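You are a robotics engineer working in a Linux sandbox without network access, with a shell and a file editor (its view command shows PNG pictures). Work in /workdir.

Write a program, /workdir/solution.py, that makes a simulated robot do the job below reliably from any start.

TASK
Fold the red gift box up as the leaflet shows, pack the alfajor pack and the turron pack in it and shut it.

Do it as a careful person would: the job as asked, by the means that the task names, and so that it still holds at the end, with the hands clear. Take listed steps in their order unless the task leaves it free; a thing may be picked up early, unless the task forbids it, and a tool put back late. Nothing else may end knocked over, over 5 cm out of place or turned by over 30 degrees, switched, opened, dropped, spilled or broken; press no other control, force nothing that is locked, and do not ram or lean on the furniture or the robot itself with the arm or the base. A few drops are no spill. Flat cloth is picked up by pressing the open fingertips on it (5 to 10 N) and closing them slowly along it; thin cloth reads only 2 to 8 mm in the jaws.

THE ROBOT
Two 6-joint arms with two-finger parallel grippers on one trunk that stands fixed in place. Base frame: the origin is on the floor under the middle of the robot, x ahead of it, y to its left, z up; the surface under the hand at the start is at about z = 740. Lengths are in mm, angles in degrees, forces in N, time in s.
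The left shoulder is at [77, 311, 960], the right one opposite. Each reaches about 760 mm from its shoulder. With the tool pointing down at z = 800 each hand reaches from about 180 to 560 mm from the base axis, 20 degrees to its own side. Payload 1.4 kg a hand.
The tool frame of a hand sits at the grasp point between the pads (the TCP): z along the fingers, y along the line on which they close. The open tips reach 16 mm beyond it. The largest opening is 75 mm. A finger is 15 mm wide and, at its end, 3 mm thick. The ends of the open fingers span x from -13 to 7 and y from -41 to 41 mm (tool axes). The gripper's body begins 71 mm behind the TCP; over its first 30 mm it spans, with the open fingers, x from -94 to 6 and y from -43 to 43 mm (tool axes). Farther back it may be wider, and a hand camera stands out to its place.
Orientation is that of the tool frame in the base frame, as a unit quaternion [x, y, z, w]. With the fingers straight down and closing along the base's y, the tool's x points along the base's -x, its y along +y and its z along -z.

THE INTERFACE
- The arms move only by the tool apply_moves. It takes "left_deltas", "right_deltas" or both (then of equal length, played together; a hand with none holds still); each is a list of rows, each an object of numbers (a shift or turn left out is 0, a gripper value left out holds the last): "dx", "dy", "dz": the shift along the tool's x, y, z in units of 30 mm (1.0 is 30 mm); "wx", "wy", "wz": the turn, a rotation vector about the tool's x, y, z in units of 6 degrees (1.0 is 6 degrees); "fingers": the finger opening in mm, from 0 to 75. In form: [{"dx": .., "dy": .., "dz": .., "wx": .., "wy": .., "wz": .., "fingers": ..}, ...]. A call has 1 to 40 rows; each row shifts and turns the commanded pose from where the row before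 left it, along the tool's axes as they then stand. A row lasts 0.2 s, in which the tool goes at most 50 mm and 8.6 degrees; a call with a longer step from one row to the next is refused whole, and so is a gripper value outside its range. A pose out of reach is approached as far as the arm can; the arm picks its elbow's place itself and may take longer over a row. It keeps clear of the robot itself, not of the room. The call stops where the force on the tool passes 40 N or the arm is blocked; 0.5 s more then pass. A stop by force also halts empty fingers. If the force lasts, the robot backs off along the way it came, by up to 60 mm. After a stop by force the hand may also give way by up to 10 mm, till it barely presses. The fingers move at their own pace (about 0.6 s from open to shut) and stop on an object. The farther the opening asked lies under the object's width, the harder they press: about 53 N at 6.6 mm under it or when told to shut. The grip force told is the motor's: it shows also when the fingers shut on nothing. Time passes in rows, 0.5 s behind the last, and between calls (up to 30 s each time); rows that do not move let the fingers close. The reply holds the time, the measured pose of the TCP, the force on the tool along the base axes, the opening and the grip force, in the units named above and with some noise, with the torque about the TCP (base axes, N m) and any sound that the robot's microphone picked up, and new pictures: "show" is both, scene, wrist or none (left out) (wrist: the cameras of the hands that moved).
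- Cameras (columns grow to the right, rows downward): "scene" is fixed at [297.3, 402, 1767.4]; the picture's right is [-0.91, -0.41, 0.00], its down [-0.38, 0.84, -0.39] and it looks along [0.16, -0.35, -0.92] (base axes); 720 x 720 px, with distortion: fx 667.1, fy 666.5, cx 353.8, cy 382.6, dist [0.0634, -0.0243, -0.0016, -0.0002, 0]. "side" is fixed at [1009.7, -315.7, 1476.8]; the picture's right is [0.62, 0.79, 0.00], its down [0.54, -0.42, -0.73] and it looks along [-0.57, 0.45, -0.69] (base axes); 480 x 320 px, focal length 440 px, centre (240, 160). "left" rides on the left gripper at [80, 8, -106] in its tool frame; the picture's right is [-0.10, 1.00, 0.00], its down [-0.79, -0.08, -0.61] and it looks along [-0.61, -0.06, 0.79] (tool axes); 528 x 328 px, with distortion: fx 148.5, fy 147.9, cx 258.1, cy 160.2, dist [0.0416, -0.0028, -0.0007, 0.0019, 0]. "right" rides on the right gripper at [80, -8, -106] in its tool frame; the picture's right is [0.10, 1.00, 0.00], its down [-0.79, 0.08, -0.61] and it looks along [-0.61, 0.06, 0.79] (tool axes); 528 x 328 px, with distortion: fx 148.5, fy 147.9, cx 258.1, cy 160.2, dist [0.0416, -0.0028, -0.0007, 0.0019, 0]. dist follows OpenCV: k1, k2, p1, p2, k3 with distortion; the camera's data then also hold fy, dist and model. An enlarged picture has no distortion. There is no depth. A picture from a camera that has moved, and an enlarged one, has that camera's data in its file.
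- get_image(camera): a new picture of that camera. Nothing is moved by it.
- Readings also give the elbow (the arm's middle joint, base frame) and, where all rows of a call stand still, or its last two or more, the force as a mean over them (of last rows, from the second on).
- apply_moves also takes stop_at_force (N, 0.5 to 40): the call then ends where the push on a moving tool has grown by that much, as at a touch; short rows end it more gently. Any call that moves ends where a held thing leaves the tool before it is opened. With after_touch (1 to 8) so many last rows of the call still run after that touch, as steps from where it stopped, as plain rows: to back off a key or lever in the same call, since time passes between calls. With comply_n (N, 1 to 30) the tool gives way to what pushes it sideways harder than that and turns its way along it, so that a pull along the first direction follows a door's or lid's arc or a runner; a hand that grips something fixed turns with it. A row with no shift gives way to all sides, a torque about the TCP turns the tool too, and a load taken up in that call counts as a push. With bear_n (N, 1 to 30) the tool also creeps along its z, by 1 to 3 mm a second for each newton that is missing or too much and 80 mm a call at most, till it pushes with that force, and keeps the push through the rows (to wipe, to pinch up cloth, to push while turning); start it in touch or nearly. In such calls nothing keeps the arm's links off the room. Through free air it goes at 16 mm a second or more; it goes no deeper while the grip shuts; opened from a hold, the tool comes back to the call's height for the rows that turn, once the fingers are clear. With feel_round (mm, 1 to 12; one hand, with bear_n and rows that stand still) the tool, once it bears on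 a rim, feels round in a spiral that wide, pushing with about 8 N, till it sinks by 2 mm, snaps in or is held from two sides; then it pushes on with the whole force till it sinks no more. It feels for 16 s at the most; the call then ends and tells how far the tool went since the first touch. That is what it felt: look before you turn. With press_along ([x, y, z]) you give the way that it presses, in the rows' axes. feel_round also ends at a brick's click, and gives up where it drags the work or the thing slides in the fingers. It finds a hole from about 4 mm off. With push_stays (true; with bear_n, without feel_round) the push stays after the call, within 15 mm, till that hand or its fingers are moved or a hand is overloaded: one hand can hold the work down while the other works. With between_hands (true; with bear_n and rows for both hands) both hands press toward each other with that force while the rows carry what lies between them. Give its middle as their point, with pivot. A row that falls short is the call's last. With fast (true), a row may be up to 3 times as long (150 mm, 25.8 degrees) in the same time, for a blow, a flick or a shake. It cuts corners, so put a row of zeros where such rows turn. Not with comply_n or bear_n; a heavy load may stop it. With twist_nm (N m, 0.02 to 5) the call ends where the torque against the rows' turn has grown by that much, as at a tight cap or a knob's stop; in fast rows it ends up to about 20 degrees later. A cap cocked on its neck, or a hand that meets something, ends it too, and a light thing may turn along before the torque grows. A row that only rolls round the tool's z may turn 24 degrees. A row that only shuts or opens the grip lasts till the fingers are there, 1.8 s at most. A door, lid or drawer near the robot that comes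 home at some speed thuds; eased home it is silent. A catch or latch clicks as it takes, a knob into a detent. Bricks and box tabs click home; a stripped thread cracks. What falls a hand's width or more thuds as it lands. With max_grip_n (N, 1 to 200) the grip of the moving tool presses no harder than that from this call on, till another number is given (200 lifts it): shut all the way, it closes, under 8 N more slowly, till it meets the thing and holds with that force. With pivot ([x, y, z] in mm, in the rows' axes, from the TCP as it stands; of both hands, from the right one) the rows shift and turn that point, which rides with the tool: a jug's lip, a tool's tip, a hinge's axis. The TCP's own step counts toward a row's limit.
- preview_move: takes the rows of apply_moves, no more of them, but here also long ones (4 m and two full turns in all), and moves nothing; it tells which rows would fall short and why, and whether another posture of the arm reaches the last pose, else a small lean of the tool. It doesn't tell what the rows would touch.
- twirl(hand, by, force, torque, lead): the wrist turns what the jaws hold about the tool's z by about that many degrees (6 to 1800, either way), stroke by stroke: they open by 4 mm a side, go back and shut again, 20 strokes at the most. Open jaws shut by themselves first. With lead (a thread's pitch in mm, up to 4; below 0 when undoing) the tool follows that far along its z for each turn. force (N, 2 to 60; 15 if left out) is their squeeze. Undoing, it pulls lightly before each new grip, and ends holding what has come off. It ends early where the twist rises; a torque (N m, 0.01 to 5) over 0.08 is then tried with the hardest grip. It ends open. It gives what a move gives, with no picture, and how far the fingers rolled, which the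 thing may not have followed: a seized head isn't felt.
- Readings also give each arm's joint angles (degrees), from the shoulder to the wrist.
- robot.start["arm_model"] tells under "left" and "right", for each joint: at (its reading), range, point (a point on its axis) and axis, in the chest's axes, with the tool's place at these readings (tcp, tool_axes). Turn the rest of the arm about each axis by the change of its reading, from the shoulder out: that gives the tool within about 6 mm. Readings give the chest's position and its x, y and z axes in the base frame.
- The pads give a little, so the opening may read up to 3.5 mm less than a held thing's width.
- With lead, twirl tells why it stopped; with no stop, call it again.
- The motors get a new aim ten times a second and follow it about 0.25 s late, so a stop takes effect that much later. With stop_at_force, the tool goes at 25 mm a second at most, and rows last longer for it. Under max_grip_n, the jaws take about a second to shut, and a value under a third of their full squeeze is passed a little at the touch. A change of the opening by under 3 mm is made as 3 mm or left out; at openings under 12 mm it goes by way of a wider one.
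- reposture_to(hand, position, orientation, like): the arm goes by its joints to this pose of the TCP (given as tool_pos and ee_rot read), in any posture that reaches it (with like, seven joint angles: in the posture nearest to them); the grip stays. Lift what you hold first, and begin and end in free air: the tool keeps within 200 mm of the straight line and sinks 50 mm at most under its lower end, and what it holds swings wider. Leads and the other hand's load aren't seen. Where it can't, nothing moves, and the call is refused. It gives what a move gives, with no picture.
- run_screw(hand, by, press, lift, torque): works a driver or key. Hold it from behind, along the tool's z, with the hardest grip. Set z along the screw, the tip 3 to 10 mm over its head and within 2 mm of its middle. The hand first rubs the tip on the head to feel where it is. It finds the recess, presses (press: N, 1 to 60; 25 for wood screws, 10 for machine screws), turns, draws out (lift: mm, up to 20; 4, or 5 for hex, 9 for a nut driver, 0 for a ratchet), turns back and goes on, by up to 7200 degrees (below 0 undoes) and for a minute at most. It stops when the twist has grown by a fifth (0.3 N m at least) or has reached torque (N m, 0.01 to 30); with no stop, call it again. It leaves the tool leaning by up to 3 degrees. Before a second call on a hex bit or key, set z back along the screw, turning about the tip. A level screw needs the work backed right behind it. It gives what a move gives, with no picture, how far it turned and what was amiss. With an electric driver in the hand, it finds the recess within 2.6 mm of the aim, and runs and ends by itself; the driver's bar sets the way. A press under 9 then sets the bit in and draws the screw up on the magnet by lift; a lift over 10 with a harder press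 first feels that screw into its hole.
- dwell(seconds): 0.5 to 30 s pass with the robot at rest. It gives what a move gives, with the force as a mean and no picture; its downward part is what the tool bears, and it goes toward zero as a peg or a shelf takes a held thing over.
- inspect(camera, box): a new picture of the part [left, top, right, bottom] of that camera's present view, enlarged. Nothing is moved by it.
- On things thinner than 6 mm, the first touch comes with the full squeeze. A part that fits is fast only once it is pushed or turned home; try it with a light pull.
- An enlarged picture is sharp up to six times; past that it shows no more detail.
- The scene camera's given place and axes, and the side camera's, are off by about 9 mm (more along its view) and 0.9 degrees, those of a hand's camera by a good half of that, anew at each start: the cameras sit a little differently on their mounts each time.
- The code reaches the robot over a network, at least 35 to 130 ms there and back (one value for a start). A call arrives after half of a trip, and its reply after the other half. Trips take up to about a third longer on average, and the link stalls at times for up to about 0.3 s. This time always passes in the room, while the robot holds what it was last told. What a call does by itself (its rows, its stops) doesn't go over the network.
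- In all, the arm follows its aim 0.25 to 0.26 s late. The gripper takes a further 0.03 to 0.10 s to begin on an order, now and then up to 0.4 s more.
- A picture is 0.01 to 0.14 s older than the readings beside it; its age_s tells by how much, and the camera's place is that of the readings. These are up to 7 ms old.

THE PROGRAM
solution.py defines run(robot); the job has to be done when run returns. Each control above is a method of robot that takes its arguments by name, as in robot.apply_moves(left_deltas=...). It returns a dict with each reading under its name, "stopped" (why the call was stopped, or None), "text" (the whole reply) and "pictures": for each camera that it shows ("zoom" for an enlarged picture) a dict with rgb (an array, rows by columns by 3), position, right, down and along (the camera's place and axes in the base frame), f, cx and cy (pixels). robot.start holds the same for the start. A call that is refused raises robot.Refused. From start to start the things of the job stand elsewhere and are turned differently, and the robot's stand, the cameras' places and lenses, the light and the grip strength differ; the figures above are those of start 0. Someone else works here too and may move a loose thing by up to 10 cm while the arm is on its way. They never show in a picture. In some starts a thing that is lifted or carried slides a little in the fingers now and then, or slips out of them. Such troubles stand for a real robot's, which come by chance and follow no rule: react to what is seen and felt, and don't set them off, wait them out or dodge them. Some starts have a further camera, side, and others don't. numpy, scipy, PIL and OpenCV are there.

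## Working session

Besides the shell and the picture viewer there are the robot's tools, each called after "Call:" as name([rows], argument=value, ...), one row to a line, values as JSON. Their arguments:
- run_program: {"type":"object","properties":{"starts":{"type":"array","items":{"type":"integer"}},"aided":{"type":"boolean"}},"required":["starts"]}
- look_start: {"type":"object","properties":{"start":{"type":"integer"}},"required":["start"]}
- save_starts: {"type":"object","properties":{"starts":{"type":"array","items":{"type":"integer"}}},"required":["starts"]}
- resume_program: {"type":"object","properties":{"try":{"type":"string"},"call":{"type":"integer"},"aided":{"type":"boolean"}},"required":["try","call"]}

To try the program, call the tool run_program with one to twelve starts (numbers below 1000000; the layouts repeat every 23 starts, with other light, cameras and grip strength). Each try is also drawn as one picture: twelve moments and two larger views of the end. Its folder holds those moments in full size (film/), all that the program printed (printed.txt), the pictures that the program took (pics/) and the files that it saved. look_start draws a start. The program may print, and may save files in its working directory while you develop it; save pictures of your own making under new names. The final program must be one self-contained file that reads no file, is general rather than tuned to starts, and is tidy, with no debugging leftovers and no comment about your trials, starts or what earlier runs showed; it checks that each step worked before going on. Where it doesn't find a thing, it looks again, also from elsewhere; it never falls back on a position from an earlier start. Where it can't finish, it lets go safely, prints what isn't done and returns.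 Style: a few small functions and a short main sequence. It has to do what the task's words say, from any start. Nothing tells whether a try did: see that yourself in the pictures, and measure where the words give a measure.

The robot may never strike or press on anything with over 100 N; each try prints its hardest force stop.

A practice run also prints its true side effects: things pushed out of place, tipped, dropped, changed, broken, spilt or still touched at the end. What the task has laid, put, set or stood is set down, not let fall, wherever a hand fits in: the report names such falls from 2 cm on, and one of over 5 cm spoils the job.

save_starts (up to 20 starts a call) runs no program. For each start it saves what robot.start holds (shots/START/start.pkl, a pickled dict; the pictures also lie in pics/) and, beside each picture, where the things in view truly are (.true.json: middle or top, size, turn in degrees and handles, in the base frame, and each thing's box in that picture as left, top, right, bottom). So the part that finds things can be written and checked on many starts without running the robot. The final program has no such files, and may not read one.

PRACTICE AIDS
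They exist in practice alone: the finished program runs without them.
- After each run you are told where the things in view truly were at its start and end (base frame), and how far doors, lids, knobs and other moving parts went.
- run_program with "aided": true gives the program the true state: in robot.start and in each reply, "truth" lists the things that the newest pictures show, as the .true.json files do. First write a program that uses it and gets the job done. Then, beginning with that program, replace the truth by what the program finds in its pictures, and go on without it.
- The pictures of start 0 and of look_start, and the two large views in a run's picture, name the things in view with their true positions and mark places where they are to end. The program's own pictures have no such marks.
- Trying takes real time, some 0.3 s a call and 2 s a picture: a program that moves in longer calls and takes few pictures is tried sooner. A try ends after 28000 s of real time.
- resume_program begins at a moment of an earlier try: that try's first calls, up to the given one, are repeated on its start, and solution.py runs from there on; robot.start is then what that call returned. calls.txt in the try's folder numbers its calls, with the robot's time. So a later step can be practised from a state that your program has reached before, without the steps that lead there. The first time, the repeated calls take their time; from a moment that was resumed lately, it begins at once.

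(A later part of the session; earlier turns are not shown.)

```bash
cd /workdir && cat src/e_fold.py
```

```text
# ---------------------------------------------------------------- bending creases

class Touch(NamedTuple):
    """A fingertip's place in the plane across a crease: out along the flat panel and up from its underside.

    The fingers point in, slope degrees below the flat panel; aside is how far that fingertip lies outside the tool's axis,
    and shift moves it along the crease.
    """
    out: float
    up: float
    slope: float
    force: tuple = (0, 0)
    fingers: float = 0
    aside: float = 0
    shift: float = 0


def across(job, arm, panel, offset, legs, least=0):
    """Goals for lists of touches, offset along a panel's crease. The hand leans along the crease as little as its reach allows."""
    parent, crease, way, _ = PANELS[panel]
    frame = fold(job.box, job.angles)[parent]
    origin = place(frame, (*crease, 0) + offset * abs(np.cross(Z, way)))
    out, up = frame[:3, :3] @ way, frame[:3, 2]
    side = np.cross(up, out)
    side *= np.sign(side @ (origin - arm.shoulder))
    choices = sorted(product(range(0, 49, 12), range(least, 49, 12)), key=sum)

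    def goal(touch, leans):
        lean = np.interp(touch.slope, (20, 50), leans)
        along = -cos(lean) * (cos(touch.slope) * out + sin(touch.slope) * up) + sin(lean) * side
        tip = origin + touch.shift * side + touch.out * out + (touch.up + 6 * sin(lean) * sin(touch.slope)) * up
        finger = np.sign(np.cross(side, -up) @ out) * touch.aside
        return Goal(tool(tip, along, side, finger), touch.fingers, touch.force[0] * out + touch.force[1] * up, finger)

    return within_reach(arm, ([[goal(touch, leans) for touch in leg] for leg in legs] for leans in choices))


def pushing(angle, radius, slope, force=2):
    """The shut fingertips behind a panel that is bent by this angle."""
    return Touch(radius * cos(angle) + 4 * sin(angle), radius * sin(angle) - 4 * cos(angle) + CARD / 2, slope,
                 (-force * sin(angle), force * cos(angle)))


def hover(job, plan, height=50, eyes=()):
    """Bring the hands over the first goals that plan() gives, and follow the box if it is no longer there."""
    for _ in range(3):
        job.rig.move({arm: within_reach(arm, ([Goal(raised(goal.pose, height + by), goal.fingers) for by in (more, 0)] for more in (50, 25, 0)), 3)
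                      for arm, goal in plan().items()}, FAST)
        if locate(job, eyes, job.loose) < 15:
            return
    raise Failed("the box does not stay in its place")


def let_go(job, arm, height=90):
    T = arm.true()
    job.rig.move({arm: [Goal(raised(T, 8)), Goal(raised(T, height))]})


def pinch_up(job, panel, offset, length, angle=55):
    """Bend a flat panel open with one hand: a fingertip bears down on the crease, the other grips the edge, and the hand tilts."""
    rig, arm, width = job.rig, job.rig.left, length + 10

    def tilted(by, fingers=length - 16, force=22):
        return Touch(-2.5, CARD, 87.5 + by, (0, -force - by / 8), fingers, -max(fingers, length - 3) / 2 - 1.2 - 2 * cos(by))

    def plan(tilt=0):
        return across(job, arm, panel, offset, [
            [tilted(0, width, 6)],
            [tilted(tilt, width, 14), tilted(tilt, width)],
            [tilted(tilt + by) for by in (0, 0, 0, 0.7, 1.4, 2.2, 3, 5, 7)],
            [*map(tilted, np.linspace(11, angle, 10))]])

    for tilt in (1, 0.3, 1.7, 1, 0.3, 1.7):
        hover(job, lambda: {arm: plan()[0][0]}, 30, [arm])
        press(job, {arm: plan()[0][0]}, 0)
        _, down, *bend = plan(tilt)
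        rig.move({arm: down}, SLOW)
        for leg in bend:
            if arm.opening > length - 11:
                rig.move({arm: leg}, SLOW, holding=False, max_grip_n=11)
        held, T = arm.opening > length - 11, arm.true(force=arm.force)
        dev.snap(rig, "left")  #D
        rig.move({arm: [Goal(T, width), Goal(raised(T, 20)), Goal(raised(T, 70))]}, max_grip_n=200)
        if held:
            job.angles[panel] = 26
            return
    raise Failed(f"the {panel} slipped off the fingertip")


def crease(job, arm, path, back, seconds=6):
    """Push a panel along the path, give its crease time to set, and ease off along the way back."""
    job.rig.move({arm: path}, 15, holding=arm.opening > 1)
    dev.zoom(job.rig, job.box[:3, 3], 260)  #D
    job.rig.wait(seconds)
    job.rig.move({arm: back})


def loosen_front(job):
    lay_out(job)
    park(job, job.rig.right)
    pinch_up(job, "front", -25, 65)


def loosen_flap(job):
    pinch_up(job, "flap", 0, 57.4)


def raise_back_wall(job):
    """The right hand holds the floor down. The left swings the lid up taut by its flap, then pushes the wall itself over."""
    left, right = job.rig.arms

    def holding():
        return across(job, right, "front", 0, [[Touch(-34, CARD + 2, 46, (0, -16))]])[0][0]

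    def by_flap(angle, pull=0, fingers=0, depth=33):
        slope = max(38, angle - 14)
        return Touch(180 * cos(angle) + depth * cos(slope), 180 * sin(angle) + depth * sin(slope) + CARD / 2, slope,
                     (pull * cos(angle), pull * sin(angle)), fingers)

    def plan():
        return across(job, left, "back", 0, [
            [by_flap(0, 0, 44, 70), by_flap(0, 0, 44), by_flap(0)],
            [by_flap(angle, 4.5) for angle in range(5, 106, 10)],
            [by_flap(90, 2), by_flap(75, 1), by_flap(62), by_flap(62, 0, 40), by_flap(60, 0, 40, 80)]])

    hover(job, lambda: {right: holding(), left: plan()[0][0]})
    press(job, {right: holding()})
    grip, swing, back = plan()
    job.rig.move({left: grip})
    if left.opening < 1:
        raise Failed("the flap is not between the fingers")
    crease(job, left, swing, back, 3)
    arc = [pushing(angle, 55, slope, 3) for angle, slope in ((50, 14), (65, 20), (80, 32), (95, 44), (110, 48), (125, 52), (140, 55))]
    under, push, back = across(job, left, "back", 0, [
        [Touch(215, 165, 35), Touch(150, 85, 15), Touch(60, 40, 14)], arc, arc[-2:2:-1] + [Touch(20, 58, 40), Touch(150, 110, 50)]])
    job.rig.move({left: under})
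    crease(job, left, push, back)
    job.angles.update(back=80, flap=0)
    job.loose = ["back"]
    locate(job, free=["back", "lid", "flap"])
    let_go(job, right)
    if job.angles["back"] < 60:
        raise Failed("the back wall does not stand")


def raise_front_wall(job):
    left, right = job.rig.arms

    def holding():
        return Goal(resting(job.box @ tool((-25, 21, 0), (sin(18), 0, -cos(18)), X), 0, CARD), 0, -14 * Z)

    arc = [pushing(angle, 52, 48, 1 + angle / 50) for angle in range(20, 141, 15)]
    above, push, back = across(job, right, "front", -25, [
        [Touch(80, 60, 48)], [Touch(80, 35, 48), Touch(77, 5, 48), Touch(54, 5, 48)] + arc, arc[-3:2:-2] + [Touch(60, 70, 48)]])
    job.rig.move({left: [Goal(job.box @ tool(tip, X - Z, X)) for tip in ((30, 230, 260), (30, 0, 260))]}, FAST)
    job.rig.move({left: [Goal(raised(holding().pose, 30))], right: above}, FAST)
    press(job, {left: holding()})
    crease(job, right, push, back)
    job.angles["front"] = 79
    locate(job, free=["front"])
    if job.angles["front"] < 55:
        raise Failed("the front wall does not stand")
    job.angles["front"] = 79
    let_go(job, left, 200)
    park(job, right)


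# ---------------------------------------------------------------- ears and side walls

def outward(arm):
    """The side of the box, along its x, that is this arm's once the lid stands away from the robot."""
    return -arm.side


def by_front_wall(job, course, seconds=0):
    """Grip the front wall with the left hand and take the box along the two lists of poses that course() gives, resting between them."""
    arm = job.rig.left

    def legs(lean):
        grip = fold(np.eye(4), job.angles)["front"] @ tool((-24, -90, CARD / 2), (sin(lean), cos(lean), 0), X)
        there, back = course()
        end = (there + back)[-1]
        return [[Goal(job.box @ grip @ pose(-55 * Z), 54), Goal(job.box @ grip, 54), Goal(job.box @ grip, 0)],
                [Goal(box @ grip, 0) for box in there],
                [Goal(box @ grip, 0) for box in back]
                + [Goal(end @ grip, 30), Goal(end @ grip @ pose(-52 * Z), 30), Goal(end @ pose(-40 * Y) @ grip @ pose(-68 * Z), 30)]]

    def plan():
        return within_reach(arm, map(legs, (0, 15, 30, 45, -15)))

    hover(job, lambda: {arm: plan()[0][0]}, 0, [arm])
    (grip, there, back), end = plan(), sum(course(), [])[-1]
    job.rig.move({arm: grip})
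    if arm.opening < 1:
        raise Failed("the front wall is not between the fingers")
    crease(job, arm, there, back, seconds)
    job.box = end


def sliding(start, target):
    turn = wrap(yaw_of(target) - yaw_of(start))
    return [on_table(*(start + k * (target - start))[:2, 3], yaw_of(start) + k * turn) for k in np.linspace(0, 1, 8)]


def rolling(box, side):
    """Poses that tip the box onto a flat side wall, which bends that wall's crease, and poses that set it back."""
    poses = [box @ about((side * 93.2, 0, 0), side * angle * Y) for angle in range(0, 61, 10)]
    return poses, poses[::-1]


def station(job, y, room):
    """A place for the box with its lid away from the robot and this much room to the right; moved to the left, it turns to the robot."""
    further = np.clip(job.right + room - y, 0, 125)
    return on_table(min(435, job.far - 215), y + further, further / 14 - 85)


def bring_to(job, target, slack=20):
    """Slide the standing box to the target, unless it is there."""
    def course():
        aside = on_table(job.box[0, 3], target[1, 3], yaw_of(job.box))
        return sliding(job.box, aside)[1::3] + sliding(aside, target)[1::2], []

    locate(job, [], job.loose)
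    if not is_near(job.box, target, slack):
        park(job, *job.rig.arms)
        by_front_wall(job, course, 0.5)
        park(job, job.rig.left)


def sweep(job, arm, wall):
    """Goals for a fingertip to push an ear round by its far end, so that its wall stays put, and goals to leave it."""
    s, ear = outward(arm), f"{arm.name} {wall} ear"

    def legs(slopes, skews):
        def behind(angle, out=0, gap=3, force=1):
            frame = fold(job.box, {**job.angles, ear: angle})[ear]
            tip = place(frame, (s * (np.interp(angle, (10, 50), (138, 134)) + out), PANELS[wall][2][1] * np.interp(angle, (70, 135), (95, 82)), -gap))
            slope, skew = np.interp(angle, (20, 90), slopes), np.interp(angle, (20, 110), skews)
            return Goal(tool(tip, job.box[:3, :3] @ (-s * cos(slope) * cos(skew), cos(slope) * sin(skew), -sin(slope)), Z), 0, force * frame[:3, 2])

        return ([behind(0, 20, 20, 0), behind(0, 0, 20, 0), behind(0), *map(behind, np.linspace(12, 135, 10))],
                [behind(105), behind(75, 0, 12, 0), behind(60, 5, 50, 0)])

    if wall == "back":
        return within_reach(arm, (legs((38, 38), (skew, skew)) for skew in (32, 42)), 6)
    return within_reach(arm, (legs((45, slope), (first, last)) for last, slope, first in product((10, 20), (45, 56, 66), (10, 20, 30))))


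def fold_ears(job, arm, helper):
    """Sweep both ears of the arm's side in, while the helper pins the other side wall to the table."""
    ears = [f"{arm.name} {wall} ear" for wall in ("front", "back")]

    def holding():
        return pressing(helper, place(job.box, (outward(helper) * 185, -10, 0)), -14 * Z)

    bring_to(job, station(job, 130, 245), 30)
    hover(job, lambda: {arm: sweep(job, arm, "front")[0][0], helper: holding()}, 30, [arm])
    press(job, {helper: holding()})
    for wall, ear in zip(("front", "back"), ears):
        crease(job, arm, *sweep(job, arm, wall), 4)
        job.angles[ear] = 77
    job.angles["front"] = 75
    let_go(job, helper, 60)
    job.rig.move({arm: [Goal(raised(sweep(job, arm, "front")[0][0].pose, 30))]})
    locate(job, [arm], ["back"] + ears)
    let_go(job, arm, 40)
    if min(job.angles[ear] for ear in ears) < 40:
        raise Failed("an ear is not folded in")
    job.angles.update(dict.fromkeys(ears, 77))


def fold_left_ears(job):
    fold_ears(job, job.rig.left, job.rig.right)


def fold_right_ears(job):
    fold_ears(job, job.rig.right, job.rig.left)
    park(job, job.rig.right)


def side_legs(job, arm):
    """Goals to get under a side wall, to push it up and begin to roll it, and to roll its inner wall down inside."""
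    def fork(top, roll, reach, force=0):
        """One fingertip behind the outer wall, the other on the inner wall; that and the narrow top are rolled over by these angles."""
        inward = 6.8 * sin(top) + reach * sin(roll) - 1.5 * cos(roll) + 3
        up = 66.6 + 6.8 * cos(top) + reach * cos(roll) + 1.5 * sin(roll)
        low = min(52, up - 0.5)
        span = np.hypot(inward, up - low)
        return Touch(3, low, np.degrees(np.arctan2(inward, up - low)), (0, -force), span, span / 2, np.interp(roll, (30, 90), (0, 32)))

    return across(job, arm, arm.name + " outer", -8, [
        [Touch(148, 40, 35), Touch(135, 33, 35), Touch(102, 34, 33)],
        [Touch(80, 41, 28), Touch(62, 45, 25), pushing(48, 64, 22), pushing(62, 60, 18), pushing(74, 56, 14), pushing(86, 52, 10, 1),
         Touch(3, 52, 10, (0, 0), 36, 18), *(fork(roll / 2, roll, 57 - roll / 4, 4 * sin(roll) ** 2) for roll in range(15, 91, 15))],
        [fork(70, 90, 22, 4), fork(90, 100, 13, 4), fork(105, 118, 13, 5), fork(105, 138, 20, 4), fork(100, 152, 34, 3), fork(95, 156, 54, 3),
         fork(90, 180, 50)]], 48)


def lock_side(job, arm, roll_in):
    """Roll the inner wall in and squeeze it flat; then, with a light grip, press on its top with the palm till the tabs click."""
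    rig, clicks = job.rig, job.rig.clicks

    def astride(height, fingers=0, force=0):
        return Goal(job.box @ tool((outward(arm) * 89.8, 24, height), (0, sin(48), -cos(48)), Y), fingers, -force * Z)

    rig.move({arm: roll_in[:-1]}, SLOW, holding=False, max_grip_n=25)
    dev.snap(rig, "left")  #D
    for _ in range(2):
        if rig.clicks == clicks:
            rig.move({arm: [astride(20)] * 4}, SLOW, holding=False, max_grip_n=200)
            dev.snap(rig, "left")  #D
            rig.move({arm: [astride(20)] * 3}, SLOW, holding=False, max_grip_n=3)
        for force in range(0, 37, 3):
            if rig.clicks > clicks or arm.force[2] > 34:
                break
            rig.move({arm: [astride(15, 0, force)]}, SLOW, holding=False)
    rig.move({arm: [astride(20), astride(20, 30), astride(20, 30), astride(100, 30)]}, holding=False, max_grip_n=200)
    dev.snap(rig, "left")  #D
    if rig.clicks == clicks:
        raise Failed("the tabs did not click home")
    job.angles.update({f"{arm.name} {part}": 90 for part in ("outer", "top", "inner", "front ear", "back ear")}, back=89, front=89)


def draw_upright(job, *walls):
    """The left hand lays a finger's long edge on the top corner of each wall's left ear and draws it in; it keeps hold of the last.

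    Returns the goals by which the hand can leave.
    """
    arm = job.rig.left

    def legs(skew):
        def on_ear(wall, angle, lift=0, force=0):
            side = PANELS[wall][2][1]
            corner = -94, side * (43 + 60.7 * cos(angle) - 30.3 * sin(angle)), CARD / 2 + 60.7 * sin(angle) + 30.3 * cos(angle) + lift
            return Goal(job.box @ tool(corner, (cos(41), skew, -sin(41)), -Z) @ pose((40, 0, 39)), 20, -force * Z)

        def draw(wall, start):
            return [on_ear(wall, start, 14), on_ear(wall, start), *(on_ear(wall, angle, 0, 10) for angle in np.linspace(start, 96, 8))]

        above = [Goal(job.box @ tool((-115, -20, 170), (cos(45), skew, -sin(45)), bulge), 20) for bulge in (Z, -Z)]
        return [above + [on_ear("front", 80, 25)], *(draw(wall, job.angles[wall]) for wall in walls)]

    above, *draws = within_reach(arm, map(legs, (0.1, 0.2, 0, 0.3, -0.1)), 6)
    job.rig.move({arm: above}, FAST)
    for wall, draw in zip(walls, draws):
        job.rig.move({arm: [Goal(raised(arm.true(), 12)), *draw]}, 12, holding=False)
        dev.snap(job.rig, "left")  #D
        if arm.force[2] < 4:
            raise Failed(f"the finger missed the {wall} wall's ear")
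        job.angles[wall] = 80
    return above[1::-1]


def loosen_side(job, arm, target):
    """Take the box to the target and tip it onto the arm's side wall, till that stands off the table."""
    def course():
        over, back = rolling(target, outward(arm))
        return sliding(job.box, target)[1::2] + over, back

    wall = arm.name + " outer"
    for _ in range(3):
        by_front_wall(job, course, 3)
        job.angles[wall] = 29
        locate(job, [], job.loose + [wall])
        if job.angles[wall] > 22:
            return
    raise Failed(f"the {arm.name} side wall does not stand off the table")


def close_right_side(job):
    """The inner wall only clears the ears while the long walls stand upright, which the left hand sees to."""
    rig = job.rig
    left, right = rig.arms

    def holding(back=0):
        return Goal(resting(job.box @ tool((-20, 0, 0), (sin(36), 0, -cos(36)), X), 0, CARD) @ pose(-back * Z), 0, -14 * Z * (not back))

    bring_to(job, station(job, 130, 245), 30)
    away = draw_upright(job, "back")
    let_go(job, left, 25)
    rig.move({left: away}, FAST)
    loosen_side(job, right, station(job, 130, 245))
    hover(job, lambda: {right: side_legs(job, right)[0][0], left: holding(80)}, 10, [right])
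    under, over, roll_in = side_legs(job, right)
    rig.move({right: under})
    press(job, {left: holding()})
    rig.move({right: over}, 12, holding=False)
    dev.zoom(job.rig, job.box[:3, 3], 200)  #D
    rig.move({left: [Goal(raised(holding(back).pose, 6)) for back in (1, 90)]})
    away = draw_upright(job, "front", "back")
    lock_side(job, right, roll_in)
    job.loose = []
    let_go(job, left, 25)
    rig.move({left: away}, FAST)
    park(job, right)


def close_left_side(job):
    """The right hand holds the box by the side that is done."""
    rig = job.rig
    left, right = rig.arms

    def on_wall(height, fingers, force=0):
        return Goal(job.box @ tool((89.8, -12, height), (0, sin(33), -cos(33)), Y), fingers, -force * Z)

    job.angles.update({"left front ear": 85, "left back ear": 85})
    loosen_side(job, left, station(job, 60, 120))
    hover(job, lambda: {left: side_legs(job, left)[0][0], right: on_wall(80, 40)}, 10, rig.arms)
    under, over, roll_in = side_legs(job, left)
    rig.move({left: under, right: [on_wall(80, 40), on_wall(44, 40), on_wall(44, 0), on_wall(44, 0, 8)]})
    rig.move({left: over}, 12, holding=False)
    lock_side(job, left, roll_in)
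    rig.move({right: [on_wall(44, 36), on_wall(130, 36)]})
    park(job, *rig.arms)
    job.loose = ["lid"]
```

```bash
cd /workdir && cat src/f_pack.py src/g_lid.py; cat dev.py build.py
```

```text
# ---------------------------------------------------------------- packing

def find_pack(job, name):
    """A pack's top, as the scene camera has it, or else the right hand's camera from a few places over the table."""
    rig, arm = job.rig, job.rig.right
    score, top = find_label(rig.scene_view(), name, MID_TABLE, 380)
    dev.log("  scene label", name, round(score, 2), top[:3, 3], round(yaw_of(top)))  #D
    for spot in product((400, 530), (-330, -190, -60), [TABLE + 28]):
        if score < 0.62:
            rig.move({arm: [viewpoint(arm, spot + 20 * Z, 10, 0, 0)]}, FAST)
            score, top = find_label(rig.hand_view(arm), name, pose(spot), 90)
            dev.log("  hand label", name, round(score, 2), top[:3, 3], round(yaw_of(top)))  #D
    if score < 0.62:
        raise Failed(f"the {name} is not to be seen")
    return top


def astride(top, fingers, lift=0, ahead=0):
    """The fingers on both sides of a pack whose top has this pose, pointing down and along its x."""
    return Goal(top @ tool((ahead - 2, 0, lift - 12.5), (sin(38), 0, -cos(38)), X), fingers)


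def pick_pack(job, name):
    rig, arm = job.rig, job.rig.right
    top = find_pack(job, name)
    for _ in range(4):
        top = max((top, top @ pose(turn=180 * Z)), key=lambda way: arm.room([astride(way, 72), astride(way, 72, 65, 5)]))
        rig.move({arm: within_reach(arm, ([astride(top, 72, lift, ahead) for lift in (high, 65)] for ahead in (-10, 5, 20) for high in (110, 65)), 3)}, FAST)
        score, seen = find_label(rig.hand_view(arm), name, top, 110)
        dev.log("  close label", name, round(score, 2), seen[:3, 3], round(yaw_of(seen)))  #D
        if score < 0.55:
            raise Failed(f"the {name} is no longer to be seen")
        top, before = seen @ pose(turn=180 * Z * (seen[:3, 0] @ top[:3, 0] < 0)), top
        if np.linalg.norm(step(before, top), axis=1).max() < 20:
            rig.move({arm: [astride(top, 72, lift) for lift in (30, 0, 0)]})
            rig.move({arm: [astride(top, 0)]}, max_grip_n=20)
            if not 43 < arm.opening < 52:
                raise Failed(f"the {name} is not between the fingers")
            return top
    raise Failed(f"the {name} does not stay in its place")


def packed(job, x):
    """Whether something hides the red floor at this place, where the walls let the scene camera look in."""
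    view = job.rig.scene_view()
    eye = place(inv(job.box), view.pose[:3, 3])
    spots = np.array([*product(range(x - 16, x + 17, 4), range(-40, 51, 5), [CARD + 20])], float)
    at_rim = spots + (eye - spots) * 45 / (eye[2] - CARD - 20)
    spots = spots[(abs(at_rim[:, :2]) < (82, 54)).all(1)]
    dev.log("  packed", len(spots), np.percentile(sample(view.warm, view.project(place(job.box, spots))), (25, 50, 75)) * 100)  #D
    return np.median(sample(view.warm, view.project(place(job.box, spots)))) < 0.33


def put_pack(job, name, x):
    """Lay the pack across the box with its end against the back wall, which leaves room for the flap at the front."""
    rig, arm = job.rig, job.rig.right

    def at(x, y, height, fingers=None):
        return astride(job.box @ pose((x, y, CARD + 20), 90 * Z), fingers, height)

    bring_to(job, station(job, 115, 110))
    top = pick_pack(job, name)
    try:
        rig.move({arm: [astride(top, 0, 40)]})
        locate(job, [], job.loose)
        rig.move({arm: [at(170, -50, 85), at(x, -30, 85)]})
        locate(job, [arm], job.loose)
        rig.move({arm: [at(x, -15, 80), at(x, 8, 73), at(x, 8, 45), at(x, 14, 20), at(x, 13, -1)]}, 15)
    except rig.troubles:
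        if arm.opening > 40:
            rig.move({arm: [Goal(resting(arm.true(), 0, 95)), astride(top, 0, 40), astride(top, 0, 5), astride(top, 0)]})
        raise
    rig.move({arm: [at(x, 13, -1, 55), at(x, 13, -1), at(x, 3, 85), at(170, -50, 100)]}, holding=False, max_grip_n=200)
    park(job, arm)
    locate(job, [], job.loose)
    if not packed(job, x):
        raise Failed(f"the {name} is not in its place in the box")


def pack_alfajor(job):
    put_pack(job, "alfajor", -31)


def pack_turron(job):
    put_pack(job, "turron", 31)


# ---------------------------------------------------------------- the lid

def panel_at(job, panel, angle, lid=0):
    return fold(job.box, {**job.angles, "lid": lid, panel: angle})[panel]


def fold_flap(job):
    arm = job.rig.right

    def on_flap(angle, fingers=0, back=0):
        return Goal(panel_at(job, "flap", angle) @ tool((48 + back, 269, CARD / 2), -X, Y), fingers)

    bring_to(job, station(job, 115, 110))
    hover(job, lambda: {arm: on_flap(0, 50)}, 55, [arm])
    job.rig.move({arm: [Goal(raised(on_flap(0).pose, 45)), on_flap(0, 50), on_flap(0)]})
    if arm.opening < 1:
        raise Failed("the flap is not between the fingers")
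    crease(job, arm, [*map(on_flap, range(15, 106, 15))], [on_flap(85), on_flap(62), on_flap(62, 24), on_flap(62, 24, 50)], 5)
    let_go(job, arm, 35)
    job.angles["flap"] = 60


def fold_wings(job):
    """Both at once, so that the box is not turned; they go past the right angle in turns, to keep the wrists apart."""
    rig = job.rig

    def on_wing(arm, angle, fingers=0, lift=0, slope=16):
        s = outward(arm)
        grip = tool((s * 113, 190, CARD / 2), (-s * cos(slope), -sin(slope), 0), Y)
        return Goal(panel_at(job, arm.name + " wing", angle) @ pose(lift * Y) @ grip, fingers)

    def both(*stages, **options):
        rig.move({arm: [on_wing(arm, *stage) for stage in stages] for arm in rig.arms}, **options)

    bring_to(job, station(job, 115, 110), 16)
    hover(job, lambda: {arm: on_wing(arm, 0, 44, 0, 38) for arm in rig.arms}, 60, rig.arms)
    both((0, 44, 50, 38), (0, 44, 0, 38))
    both((0, 0, 0, 38), max_grip_n=15)
    if min(arm.opening for arm in rig.arms) < 1:
        raise Failed("a wing is not between the fingers")
    both((15, 0, 0, 31), (30, 0, 0, 24), (45, 0, 0, 19), (60,), (78,))
    for ahead in rig.arms:
        rig.move({arm: [on_wing(arm, angle if arm is ahead else 184 - angle) for angle in (92, 106)] for arm in rig.arms})
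        dev.zoom(job.rig, job.box[:3, 3], 200)  #D
        rig.wait(4)
    both((75,), (60,), (60, 20), (60, 20, 55, 25), max_grip_n=200)
    job.angles.update({"left wing": 60, "right wing": 60})


def lead_wings_in(job):
    """With a fingertip of each hand behind the lid and the other on a wing, tip the lid till the wings are between the side walls."""
    rig = job.rig

    def fork(arm, out, gap, fingers, lid=0, lift=0):
        s = outward(arm)
        return Goal(panel_at(job, "lid", lid) @ tool((s * out, 204 + lift, fingers / 2 - gap), (-s * cos(33), -sin(33), 0), Y), fingers)

    def forks(*stages):
        rig.move({arm: [fork(arm, *stage) for stage in stages] for arm in rig.arms}, 12, holding=False)

    hover(job, lambda: {arm: fork(arm, 126, 8, 47) for arm in rig.arms}, 45, rig.arms)
    forks((126, 8, 47, 0, 30), (126, 8, 47), (93, 7, 47), (69, 4, 38))
    dev.zoom(job.rig, job.box[:3, 3], 200)  #D
    forks(*((69, 0, 34, lid) for lid in range(9, 55, 9)))
    dev.zoom(job.rig, job.box[:3, 3], 200)  #D
    rig.wait(6)
    forks((69, 0, 34, 46), (69, 4, 38, 38), (105, 8, 42, 38), (115, 8, 42, 20, 70))
    job.angles.update({"lid": 29, "left wing": 85, "right wing": 85})
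    job.loose = []
    dev.zoom(job.rig, job.box[:3, 3], 200)  #D


def side_look(job):
    """Measure the lid and its flap, which the right hand's camera sees in profile."""
    arm = job.rig.right
    locate(job)
    job.rig.move({arm: [Goal(job.box @ tool((190, 0, 110), (-cos(33), 0.3, -sin(33)), Z), 75)]}, FAST)
    views, free = [job.rig.hand_view(arm)], ["lid", "flap"]
    _, job.angles, points = fit_box(views, job.box, match_angles(views, job.box, job.angles, free), free, 2, (5, 3, 2))
    dev.log("  side look", points, {k: round(job.angles[k]) for k in free})  #D


def shut_lid(job):
    """One fingertip bends the flap in while the other, behind the lid, brings that down and at last presses it home."""
    arm = job.rig.left

    def fork(lid, flap, reach, force=0):
        behind = pushing(lid, 80, 0)
        ahead = np.array(pushing(lid + flap, reach, 0)[:2]) + 114.8 * np.array([cos(lid), sin(lid)])
        rise, run = ahead - behind[:2]
        span = np.hypot(rise, run) - 4
        return Touch(*ahead, max(0, np.degrees(np.arctan2(-rise, run))), (-force * sin(lid), force * cos(lid)), span, -span / 2 - 2)

    def on_lid(lid, fingers, force):
        return pushing(lid, 80, 6, force)._replace(fingers=fingers, aside=fingers / 2 + 2)

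    def plan():
        return across(job, arm, "lid", 0, [
            [fork(29, 45, 40), *(fork(29, flap, 40) for flap in (60, 75, 90, 105, 120))],
            [fork(35, 118, 40, 3), fork(43, 118, 40, 3), fork(52, 118, 40, 2), fork(60, 118, 38, 1), fork(67, 114, 31, 1), fork(74, 108, 23, 1)],
            [on_lid(75, 46, 3), on_lid(75, 75, 3), on_lid(84, 75, 4), on_lid(92, 75, 9)]])

    side_look(job)
    hover(job, lambda: {arm: plan()[0][0]}, 30, [arm])
    bend, tuck, shut = plan()
    job.rig.move({arm: bend}, 10, holding=False)
    dev.snap(job.rig, "right")  #D
    job.rig.move({arm: tuck}, 4, holding=False)
    dev.snap(job.rig, "right")  #D
    job.rig.move({arm: shut}, SLOW, holding=False)
    job.rig.wait(6)
    job.rig.move({arm: [Goal(raised(shut[-1].pose, by)) for by in (6, 60)]})
    job.angles.update(lid=90, flap=90)
    park(job, arm)
    side_look(job)
    park(job, job.rig.right)
    dev.zoom(job.rig, job.box[:3, 3], 200)  #D
    if min(job.angles["lid"], job.angles["flap"]) < 82:
        raise Failed("the lid is not shut")
# dev-only helper, pasted in front of the program by build.py
import json as _json, pickle as _pickle, time as _time, numpy as _np
_np.set_printoptions(precision=1,suppress=True,linewidth=220)
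def short(k): return k.replace(' wall','').replace('wall ','').replace('left ','L').replace('right ','R').replace('front ear','Fe').replace('back ear','Be').replace('lid wing','wing').replace('tuck ','')
class Dev:
    def __init__(s):
        s.f=open('log.txt','w'); s.calls=0; s.truth={}; s.clock=0; s.n=0; s.retry=RETRY
    def log(s,*a): print(f'[{s.calls} {s.clock:.0f}s]',*a,file=s.f,flush=True)
    def wrap(s,robot):
        class W:
            start=robot.start; Refused=robot.Refused
            def __getattr__(w,n):
                def f(**kw):
                    r=getattr(robot,n)(**kw); s.calls+=1; s.clock=r.get('clock',s.clock)
                    for t in r.get('truth') or []: s.truth[t['name'].replace('red gift box ','')]=dict(t,call=s.calls)
                    for l in r['text'].split('\n'):
                        if any(k in l for k in('short','stopped','sound','click','heard','thud')): s.log('!!',l[:230])
                    return r
                return f
        return W()
    def moved(s,rig,paths,reply):
        for arm in paths:
            T=arm.true(force=arm.force); g=paths[arm][-1].pose
            s.log('   ',arm.name[0].upper(),'tip',place(T,(1,0,16)),'off',place(T,(1,0,16))-place(g,(1,0,16)),'F',arm.force,'w',arm.opening)
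    def saw(s,reply):
        T={k:t for k,t in s.truth.items() if t['call']==s.calls}
        if T and any(abs(t.get('now',0))>0.9 for t in T.values()):
            b=T.get('red gift box')
            s.log('    truth',(b['centre'],b['yaw'],b['tilt']) if b else '',' '.join(f"{short(k)}={t['now']:.0f}" for k,t in sorted(T.items()) if abs(t.get('now',0))>1.9))
    def keep(s,job,arms,views):
        for a,v in zip(arms,views):
            d={k:x for k,x in vars(v).items() if k not in('rgb','red','warm','card')}
            _pickle.dump(dict(view=d,rgb=v.rgb.astype('uint8'),box=job.box,angles=job.angles,loose=job.loose,tool=a.true(),truth=s.truth,step=s.step),open(f'look_{s.calls:03d}_{a.name}.pkl','wb'))
    def snap(s,rig,*cams):
        for c in cams: s.saw(rig.robot.get_image(camera=c))
    def zoom(s,rig,point,mm=160,cam='scene'):
        if cam not in rig.robot.start['pictures'] and cam not in s.cams: return
        v=s.cams[cam]; u,w=v.project(point); h=v.focal[0]*mm/_np.linalg.norm(point-v.pose[:3,3]); H,W=v.red.shape
        s.saw(rig.robot.inspect(camera=cam,box=[int(max(0,u-h)),int(max(0,w-h)),int(min(W,u+h)),int(min(H,w+h))]))
    def save(s,name,job):
        rig=job.rig; s.step=name
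        st=dict(calls=s.calls,name=name,scene=rig.scene_pose,arms=[{k:v for k,v in vars(a).items()} for a in rig.arms],job={k:v for k,v in vars(job).items() if k!='rig'},
                cams={k:{a:b for a,b in vars(v).items() if a not in('rgb','red','warm','card')}|{'shape':v.red.shape} for k,v in s.cams.items()})
        _pickle.dump(st,open(f'state_{name}.pkl','wb')); s.log('=== state before',name,'call',s.calls)
    def begin(s,job,steps):
        rig=job.rig; r=rig.robot.start
        s.cams={k:View(p) for k,p in (r.get('pictures') or {}).items() if k in('scene','side')}
        first=0
        if r['clock']>1:
            key=_np.r_[r['left_tool_pos'],r['right_tool_pos']]
            st=min((_pickle.loads(b) for b in STATES),key=lambda t:_np.linalg.norm(_np.r_[t['arms'][0]['read'][:3,3],t['arms'][1]['read'][:3,3]]-key))
            rig.scene_pose=st['scene']; s.calls=st['calls']
            for a,d in zip(rig.arms,st['arms']):
                vars(a).update(d)
                if 'drops' in d: a.drop=_np.median(a.__dict__.pop('drops') or [0])
            vars(job).update(st['job']); first=[n for n,_ in steps].index(FIRST or st['name'])
            for k,d in st['cams'].items():
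                v=View.__new__(View); vars(v).update(d); v.red=_np.zeros(d['shape']); s.cams[k]=v
        last=[n for n,_ in steps].index(LAST)+1 if LAST else len(steps)
        return steps[first:last]
dev=Dev()
"""build.py [final] [last=<step name>] [state.pkl ...]"""
import sys,glob
args=sys.argv[1:]
src=''.join(open(f).read() for f in sorted(glob.glob('src/*.py')))
if 'final' in args:
    out=''.join(l for l in src.splitlines(True) if not l.rstrip().endswith('#D'))
else:
    last=next((a[5:] for a in args if a.startswith('last=')),None)
    states=[open(a,'rb').read() for a in args if a.endswith('.pkl')]
    retry=next((a[6:] for a in args if a.startswith('retry=')),'loosen_front loosen_flap')
    if retry=='all': retry=' '.join(l[4:].split('(')[0] for l in src.splitlines() if l.startswith('def '))
    first=next((a[6:] for a in args if a.startswith('first=')),None)
    out=f'FIRST={first!r}\n'+f'RETRY={retry!r}\nLAST={last!r}\nSTATES={states!r}\n'+open('dev.py').read()+src
open('solution.py','w').write(out); compile(out,'solution.py','exec'); print(len(out.splitlines()),'lines')
```

```bash
cd /workdir && cat ov.sh lg.sh; ./ov.sh 052; ls runs | tail -20; ls runs/052_start17 runs/052_start17/pics | head -100
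```

```text
#!/bin/bash
# ov.sh <run no>: failures and sounds per start
for d in /workdir/runs/$1*; do echo "${d##*/}: $(grep -E "FAILED|!!| room |before end" $d/log.txt | grep -v "click, click" | sed -E 's/=== state before //; s/ call [0-9]+//; s/ \(the readings.*//; s/the commanded pose.*//; s/  +/ /g' | cut -c1-130 | tr '\n' ';')"; done
#!/bin/bash
# lg.sh <run glob, e.g. 050_start6> [from step] [to step]   (V=grep -v pattern, W=width, KEEP=x)
d=$(ls -d /workdir/runs/*$1 | tail -1); echo $d $(date +%T)
awk -v a="${2:-.}" -v b="${3:-NEVER}" '/=== state before/{ if($0~b && on) exit; if($0~a) on=1 } on' $d/log.txt | grep -v -E "${V:-^$}" | sed -E "s/  */ /g; s/ (LBe|LFe|RBe|RFe|Linner|Louter|Ltop|Rinner|Router|Rtop|back|front)=(8[7-9]|9[0-2])${KEEP}//g; s/\[ /[/g" | cut -c1-${W:-230}
052_start0: [2 2s] box [504. 80.] 8 room 260.0 760.0 -128.16421962684436;[100 153s] FAILED fold_left_ears the left hand cannot reach [ 329. -184. 892.];[109 166s] !! left hand out of reach, approached as far as the arm can: row 11 (row 11: the arm would meet the robot's body; short;[109 166s] FAILED fold_left_ears a move was cut short: a pose was out of reach;[112 170s] !! left hand out of reach, approached as far as the arm can: row 4 (row 4: joint 4 at its end (1 is at the shoulder); s;[117 176s] FAILED fold_left_ears the left hand cannot reach [ 339. -152. 892.];
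052_start13: [2 2s] box [376. 44.] -48 room 176.0 656.0 -196.2086501952233;[42 53s] !! stopped in row 15 (right hand): the force on the tool passed its limit at 40 N;[42 53s] FAILED loosen_front a move was cut short: stopped in row 15 (right hand): the force on the tool passed its limit at 40 N;[112 167s] FAILED fold_left_ears the left hand cannot reach [ 314. -239. 892.];[120 177s] FAILED fold_left_ears the left hand cannot reach [ 304. -222. 892.];[128 184s] FAILED fold_left_ears the left hand cannot reach [ 305. -224. 892.];
052_start15: [2 1s] box [420. 200.] -56 room 244.0 696.0 27.50301740966794;[122 184s] FAILED fold_left_ears the box does not stay in its place;[139 199s] FAILED fold_left_ears the box does not stay in its place;[154 215s] FAILED fold_left_ears the front wall is not between the fingers;
052_start17: [2 2s] box [344. 120.] -20 room 192.0 652.0 -174.12931481396976;[106 167s] FAILED fold_left_ears the box is not to be seen;[345 584s] FAILED shut_lid the lid is not shut;[352 589s] FAILED shut_lid the right hand cannot reach [451. 318. 859.];[359 596s] FAILED shut_lid the right hand cannot reach [451. 318. 859.];
052_start22: [2 2s] box [376. 108.] -52 room 160.0 620.0 -141.19074220791902;[60 77s] !! stopped in row 18 (left hand): the held thing left the tool; ;[61 78s] !! stopped in row 1 (left hand): the held thing left the tool; ;[130 159s] FAILED loosen_flap the flap slipped off the fingertip;[190 216s] FAILED loosen_flap the flap slipped off the fingertip;[241 271s] !! stopped in row 5 (left hand): the held thing left the tool; ;[292 364s] FAILED fold_left_ears the box does not stay in its place;[310 381s] !! left hand out of reach, approached as far as the arm can: row 2 (row 2: the arm would meet the robot's body; short b;[310 381s] !! stopped in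 row 3 (left hand): the force on the tool passed its limit at 44 N;[310 381s] FAILED fold_left_ears a move was cut short: stopped in row 3 (left hand): the force on the tool passed its limit at 44 ;[322 394s] !! left hand out of reach, approached as far as the arm can: row 2 (row 2: the arm would meet the robot's body; short b;[322 394s] FAILED fold_left_ears a move was cut short: a pose was out of reach;
052_start3: [2 2s] box [476. 176.] -32 room 240.0 724.0 -19.047116886016553;[52 68s] !! stopped in row 4 (left hand): the force on the tool passed its limit at 40 N;[52 68s] FAILED loosen_front a move was cut short: stopped in row 4 (left hand): the force on the tool passed its limit at 40 N;[112 174s] FAILED fold_left_ears the box is not to be seen;[127 191s] !! stopped in row 5 (left hand): the force on the tool passed its limit at 40 N;[127 191s] FAILED fold_left_ears a move was cut short: stopped in row 5 (left hand): the force on the tool passed its limit at 40 ;[246 394s] FAILED close_right_side the tabs did not click home;[256 413s] FAILED close_right_side the finger missed the back wall's ear;[266 429s] FAILED close_right_side the finger missed the back wall's ear;
052_start4: [2 2s] FAILED survey the flat box is not to be seen;[9 8s] FAILED survey the flat box is not to be seen;[16 14s] FAILED survey the flat box is not to be seen;
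052_start7: [2 2s] box [520. 92.] -4 room 348.0 868.0 -155.64182335460944;[103 155s] FAILED fold_left_ears the box does not stay in its place;[118 172s] FAILED fold_left_ears the front wall is not between the fingers;[126 182s] FAILED fold_left_ears the left hand cannot reach [491. 19. 892.];
047_start6
048_start6
049_start6
050_start0
050_start15
050_start22
050_start3
050_start6
050_start7
051_start22
051_start3
051_start6
052_start0
052_start13
052_start15
052_start17
052_start22
052_start3
052_start4
052_start7
runs/052_start17:
calls.txt
film
film.png
log.txt
look_055_left.pkl
look_065_left.pkl
look_106_left.pkl
look_117_left.pkl
look_120_left.pkl
look_129_left.pkl
look_143_left.pkl
look_148_right.pkl
look_162_right.pkl
look_173_left.pkl
look_182_right.pkl
look_213_left.pkl
look_222_left.pkl
look_232_left.pkl
look_232_right.pkl
look_236_left.pkl
look_236_right.pkl
look_253_left.pkl
look_269_right.pkl
look_285_right.pkl
look_294_right.pkl
look_305_left.pkl
look_305_right.pkl
look_319_left.pkl
look_319_right.pkl
look_332_left.pkl
pics
printed.txt
solution.py
state_close_left_side.pkl
state_close_right_side.pkl
state_fold_flap.pkl
state_fold_left_ears.pkl
state_fold_right_ears.pkl
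state_fold_wings.pkl
state_lead_wings_in.pkl
state_learn_arms.pkl
state_loosen_flap.pkl
state_loosen_front.pkl
state_pack_alfajor.pkl
state_pack_turron.pkl
state_raise_back_wall.pkl
state_raise_front_wall.pkl
state_shut_lid.pkl
state_survey.pkl

runs/052_start17/pics:
000_left.json
000_left.png
000_right.json
000_right.png
000_scene.json
000_scene.png
000_side.json
000_side.png
002_scene.json
002_scene.png
004_left.json
004_left.png
007_left.json
007_left.png
009_left.json
009_left.png
011_left.json
011_left.png
014_left.json
014_left.png
016_left.json
016_left.png
018_left.json
018_left.png
021_scene.json
021_scene.png
024_right.json
024_right.png
026_right.json
026_right.png
028_right.json
028_right.png
030_right.json
030_right.png
033_right.json
033_right.png
035_right.json
035_right.png
037_right.json
037_right.png
040_scene.json
040_scene.png
041_scene.json
041_scene.png
043_scene.json
043_scene.png
051_scene.json
051_scene.png
```

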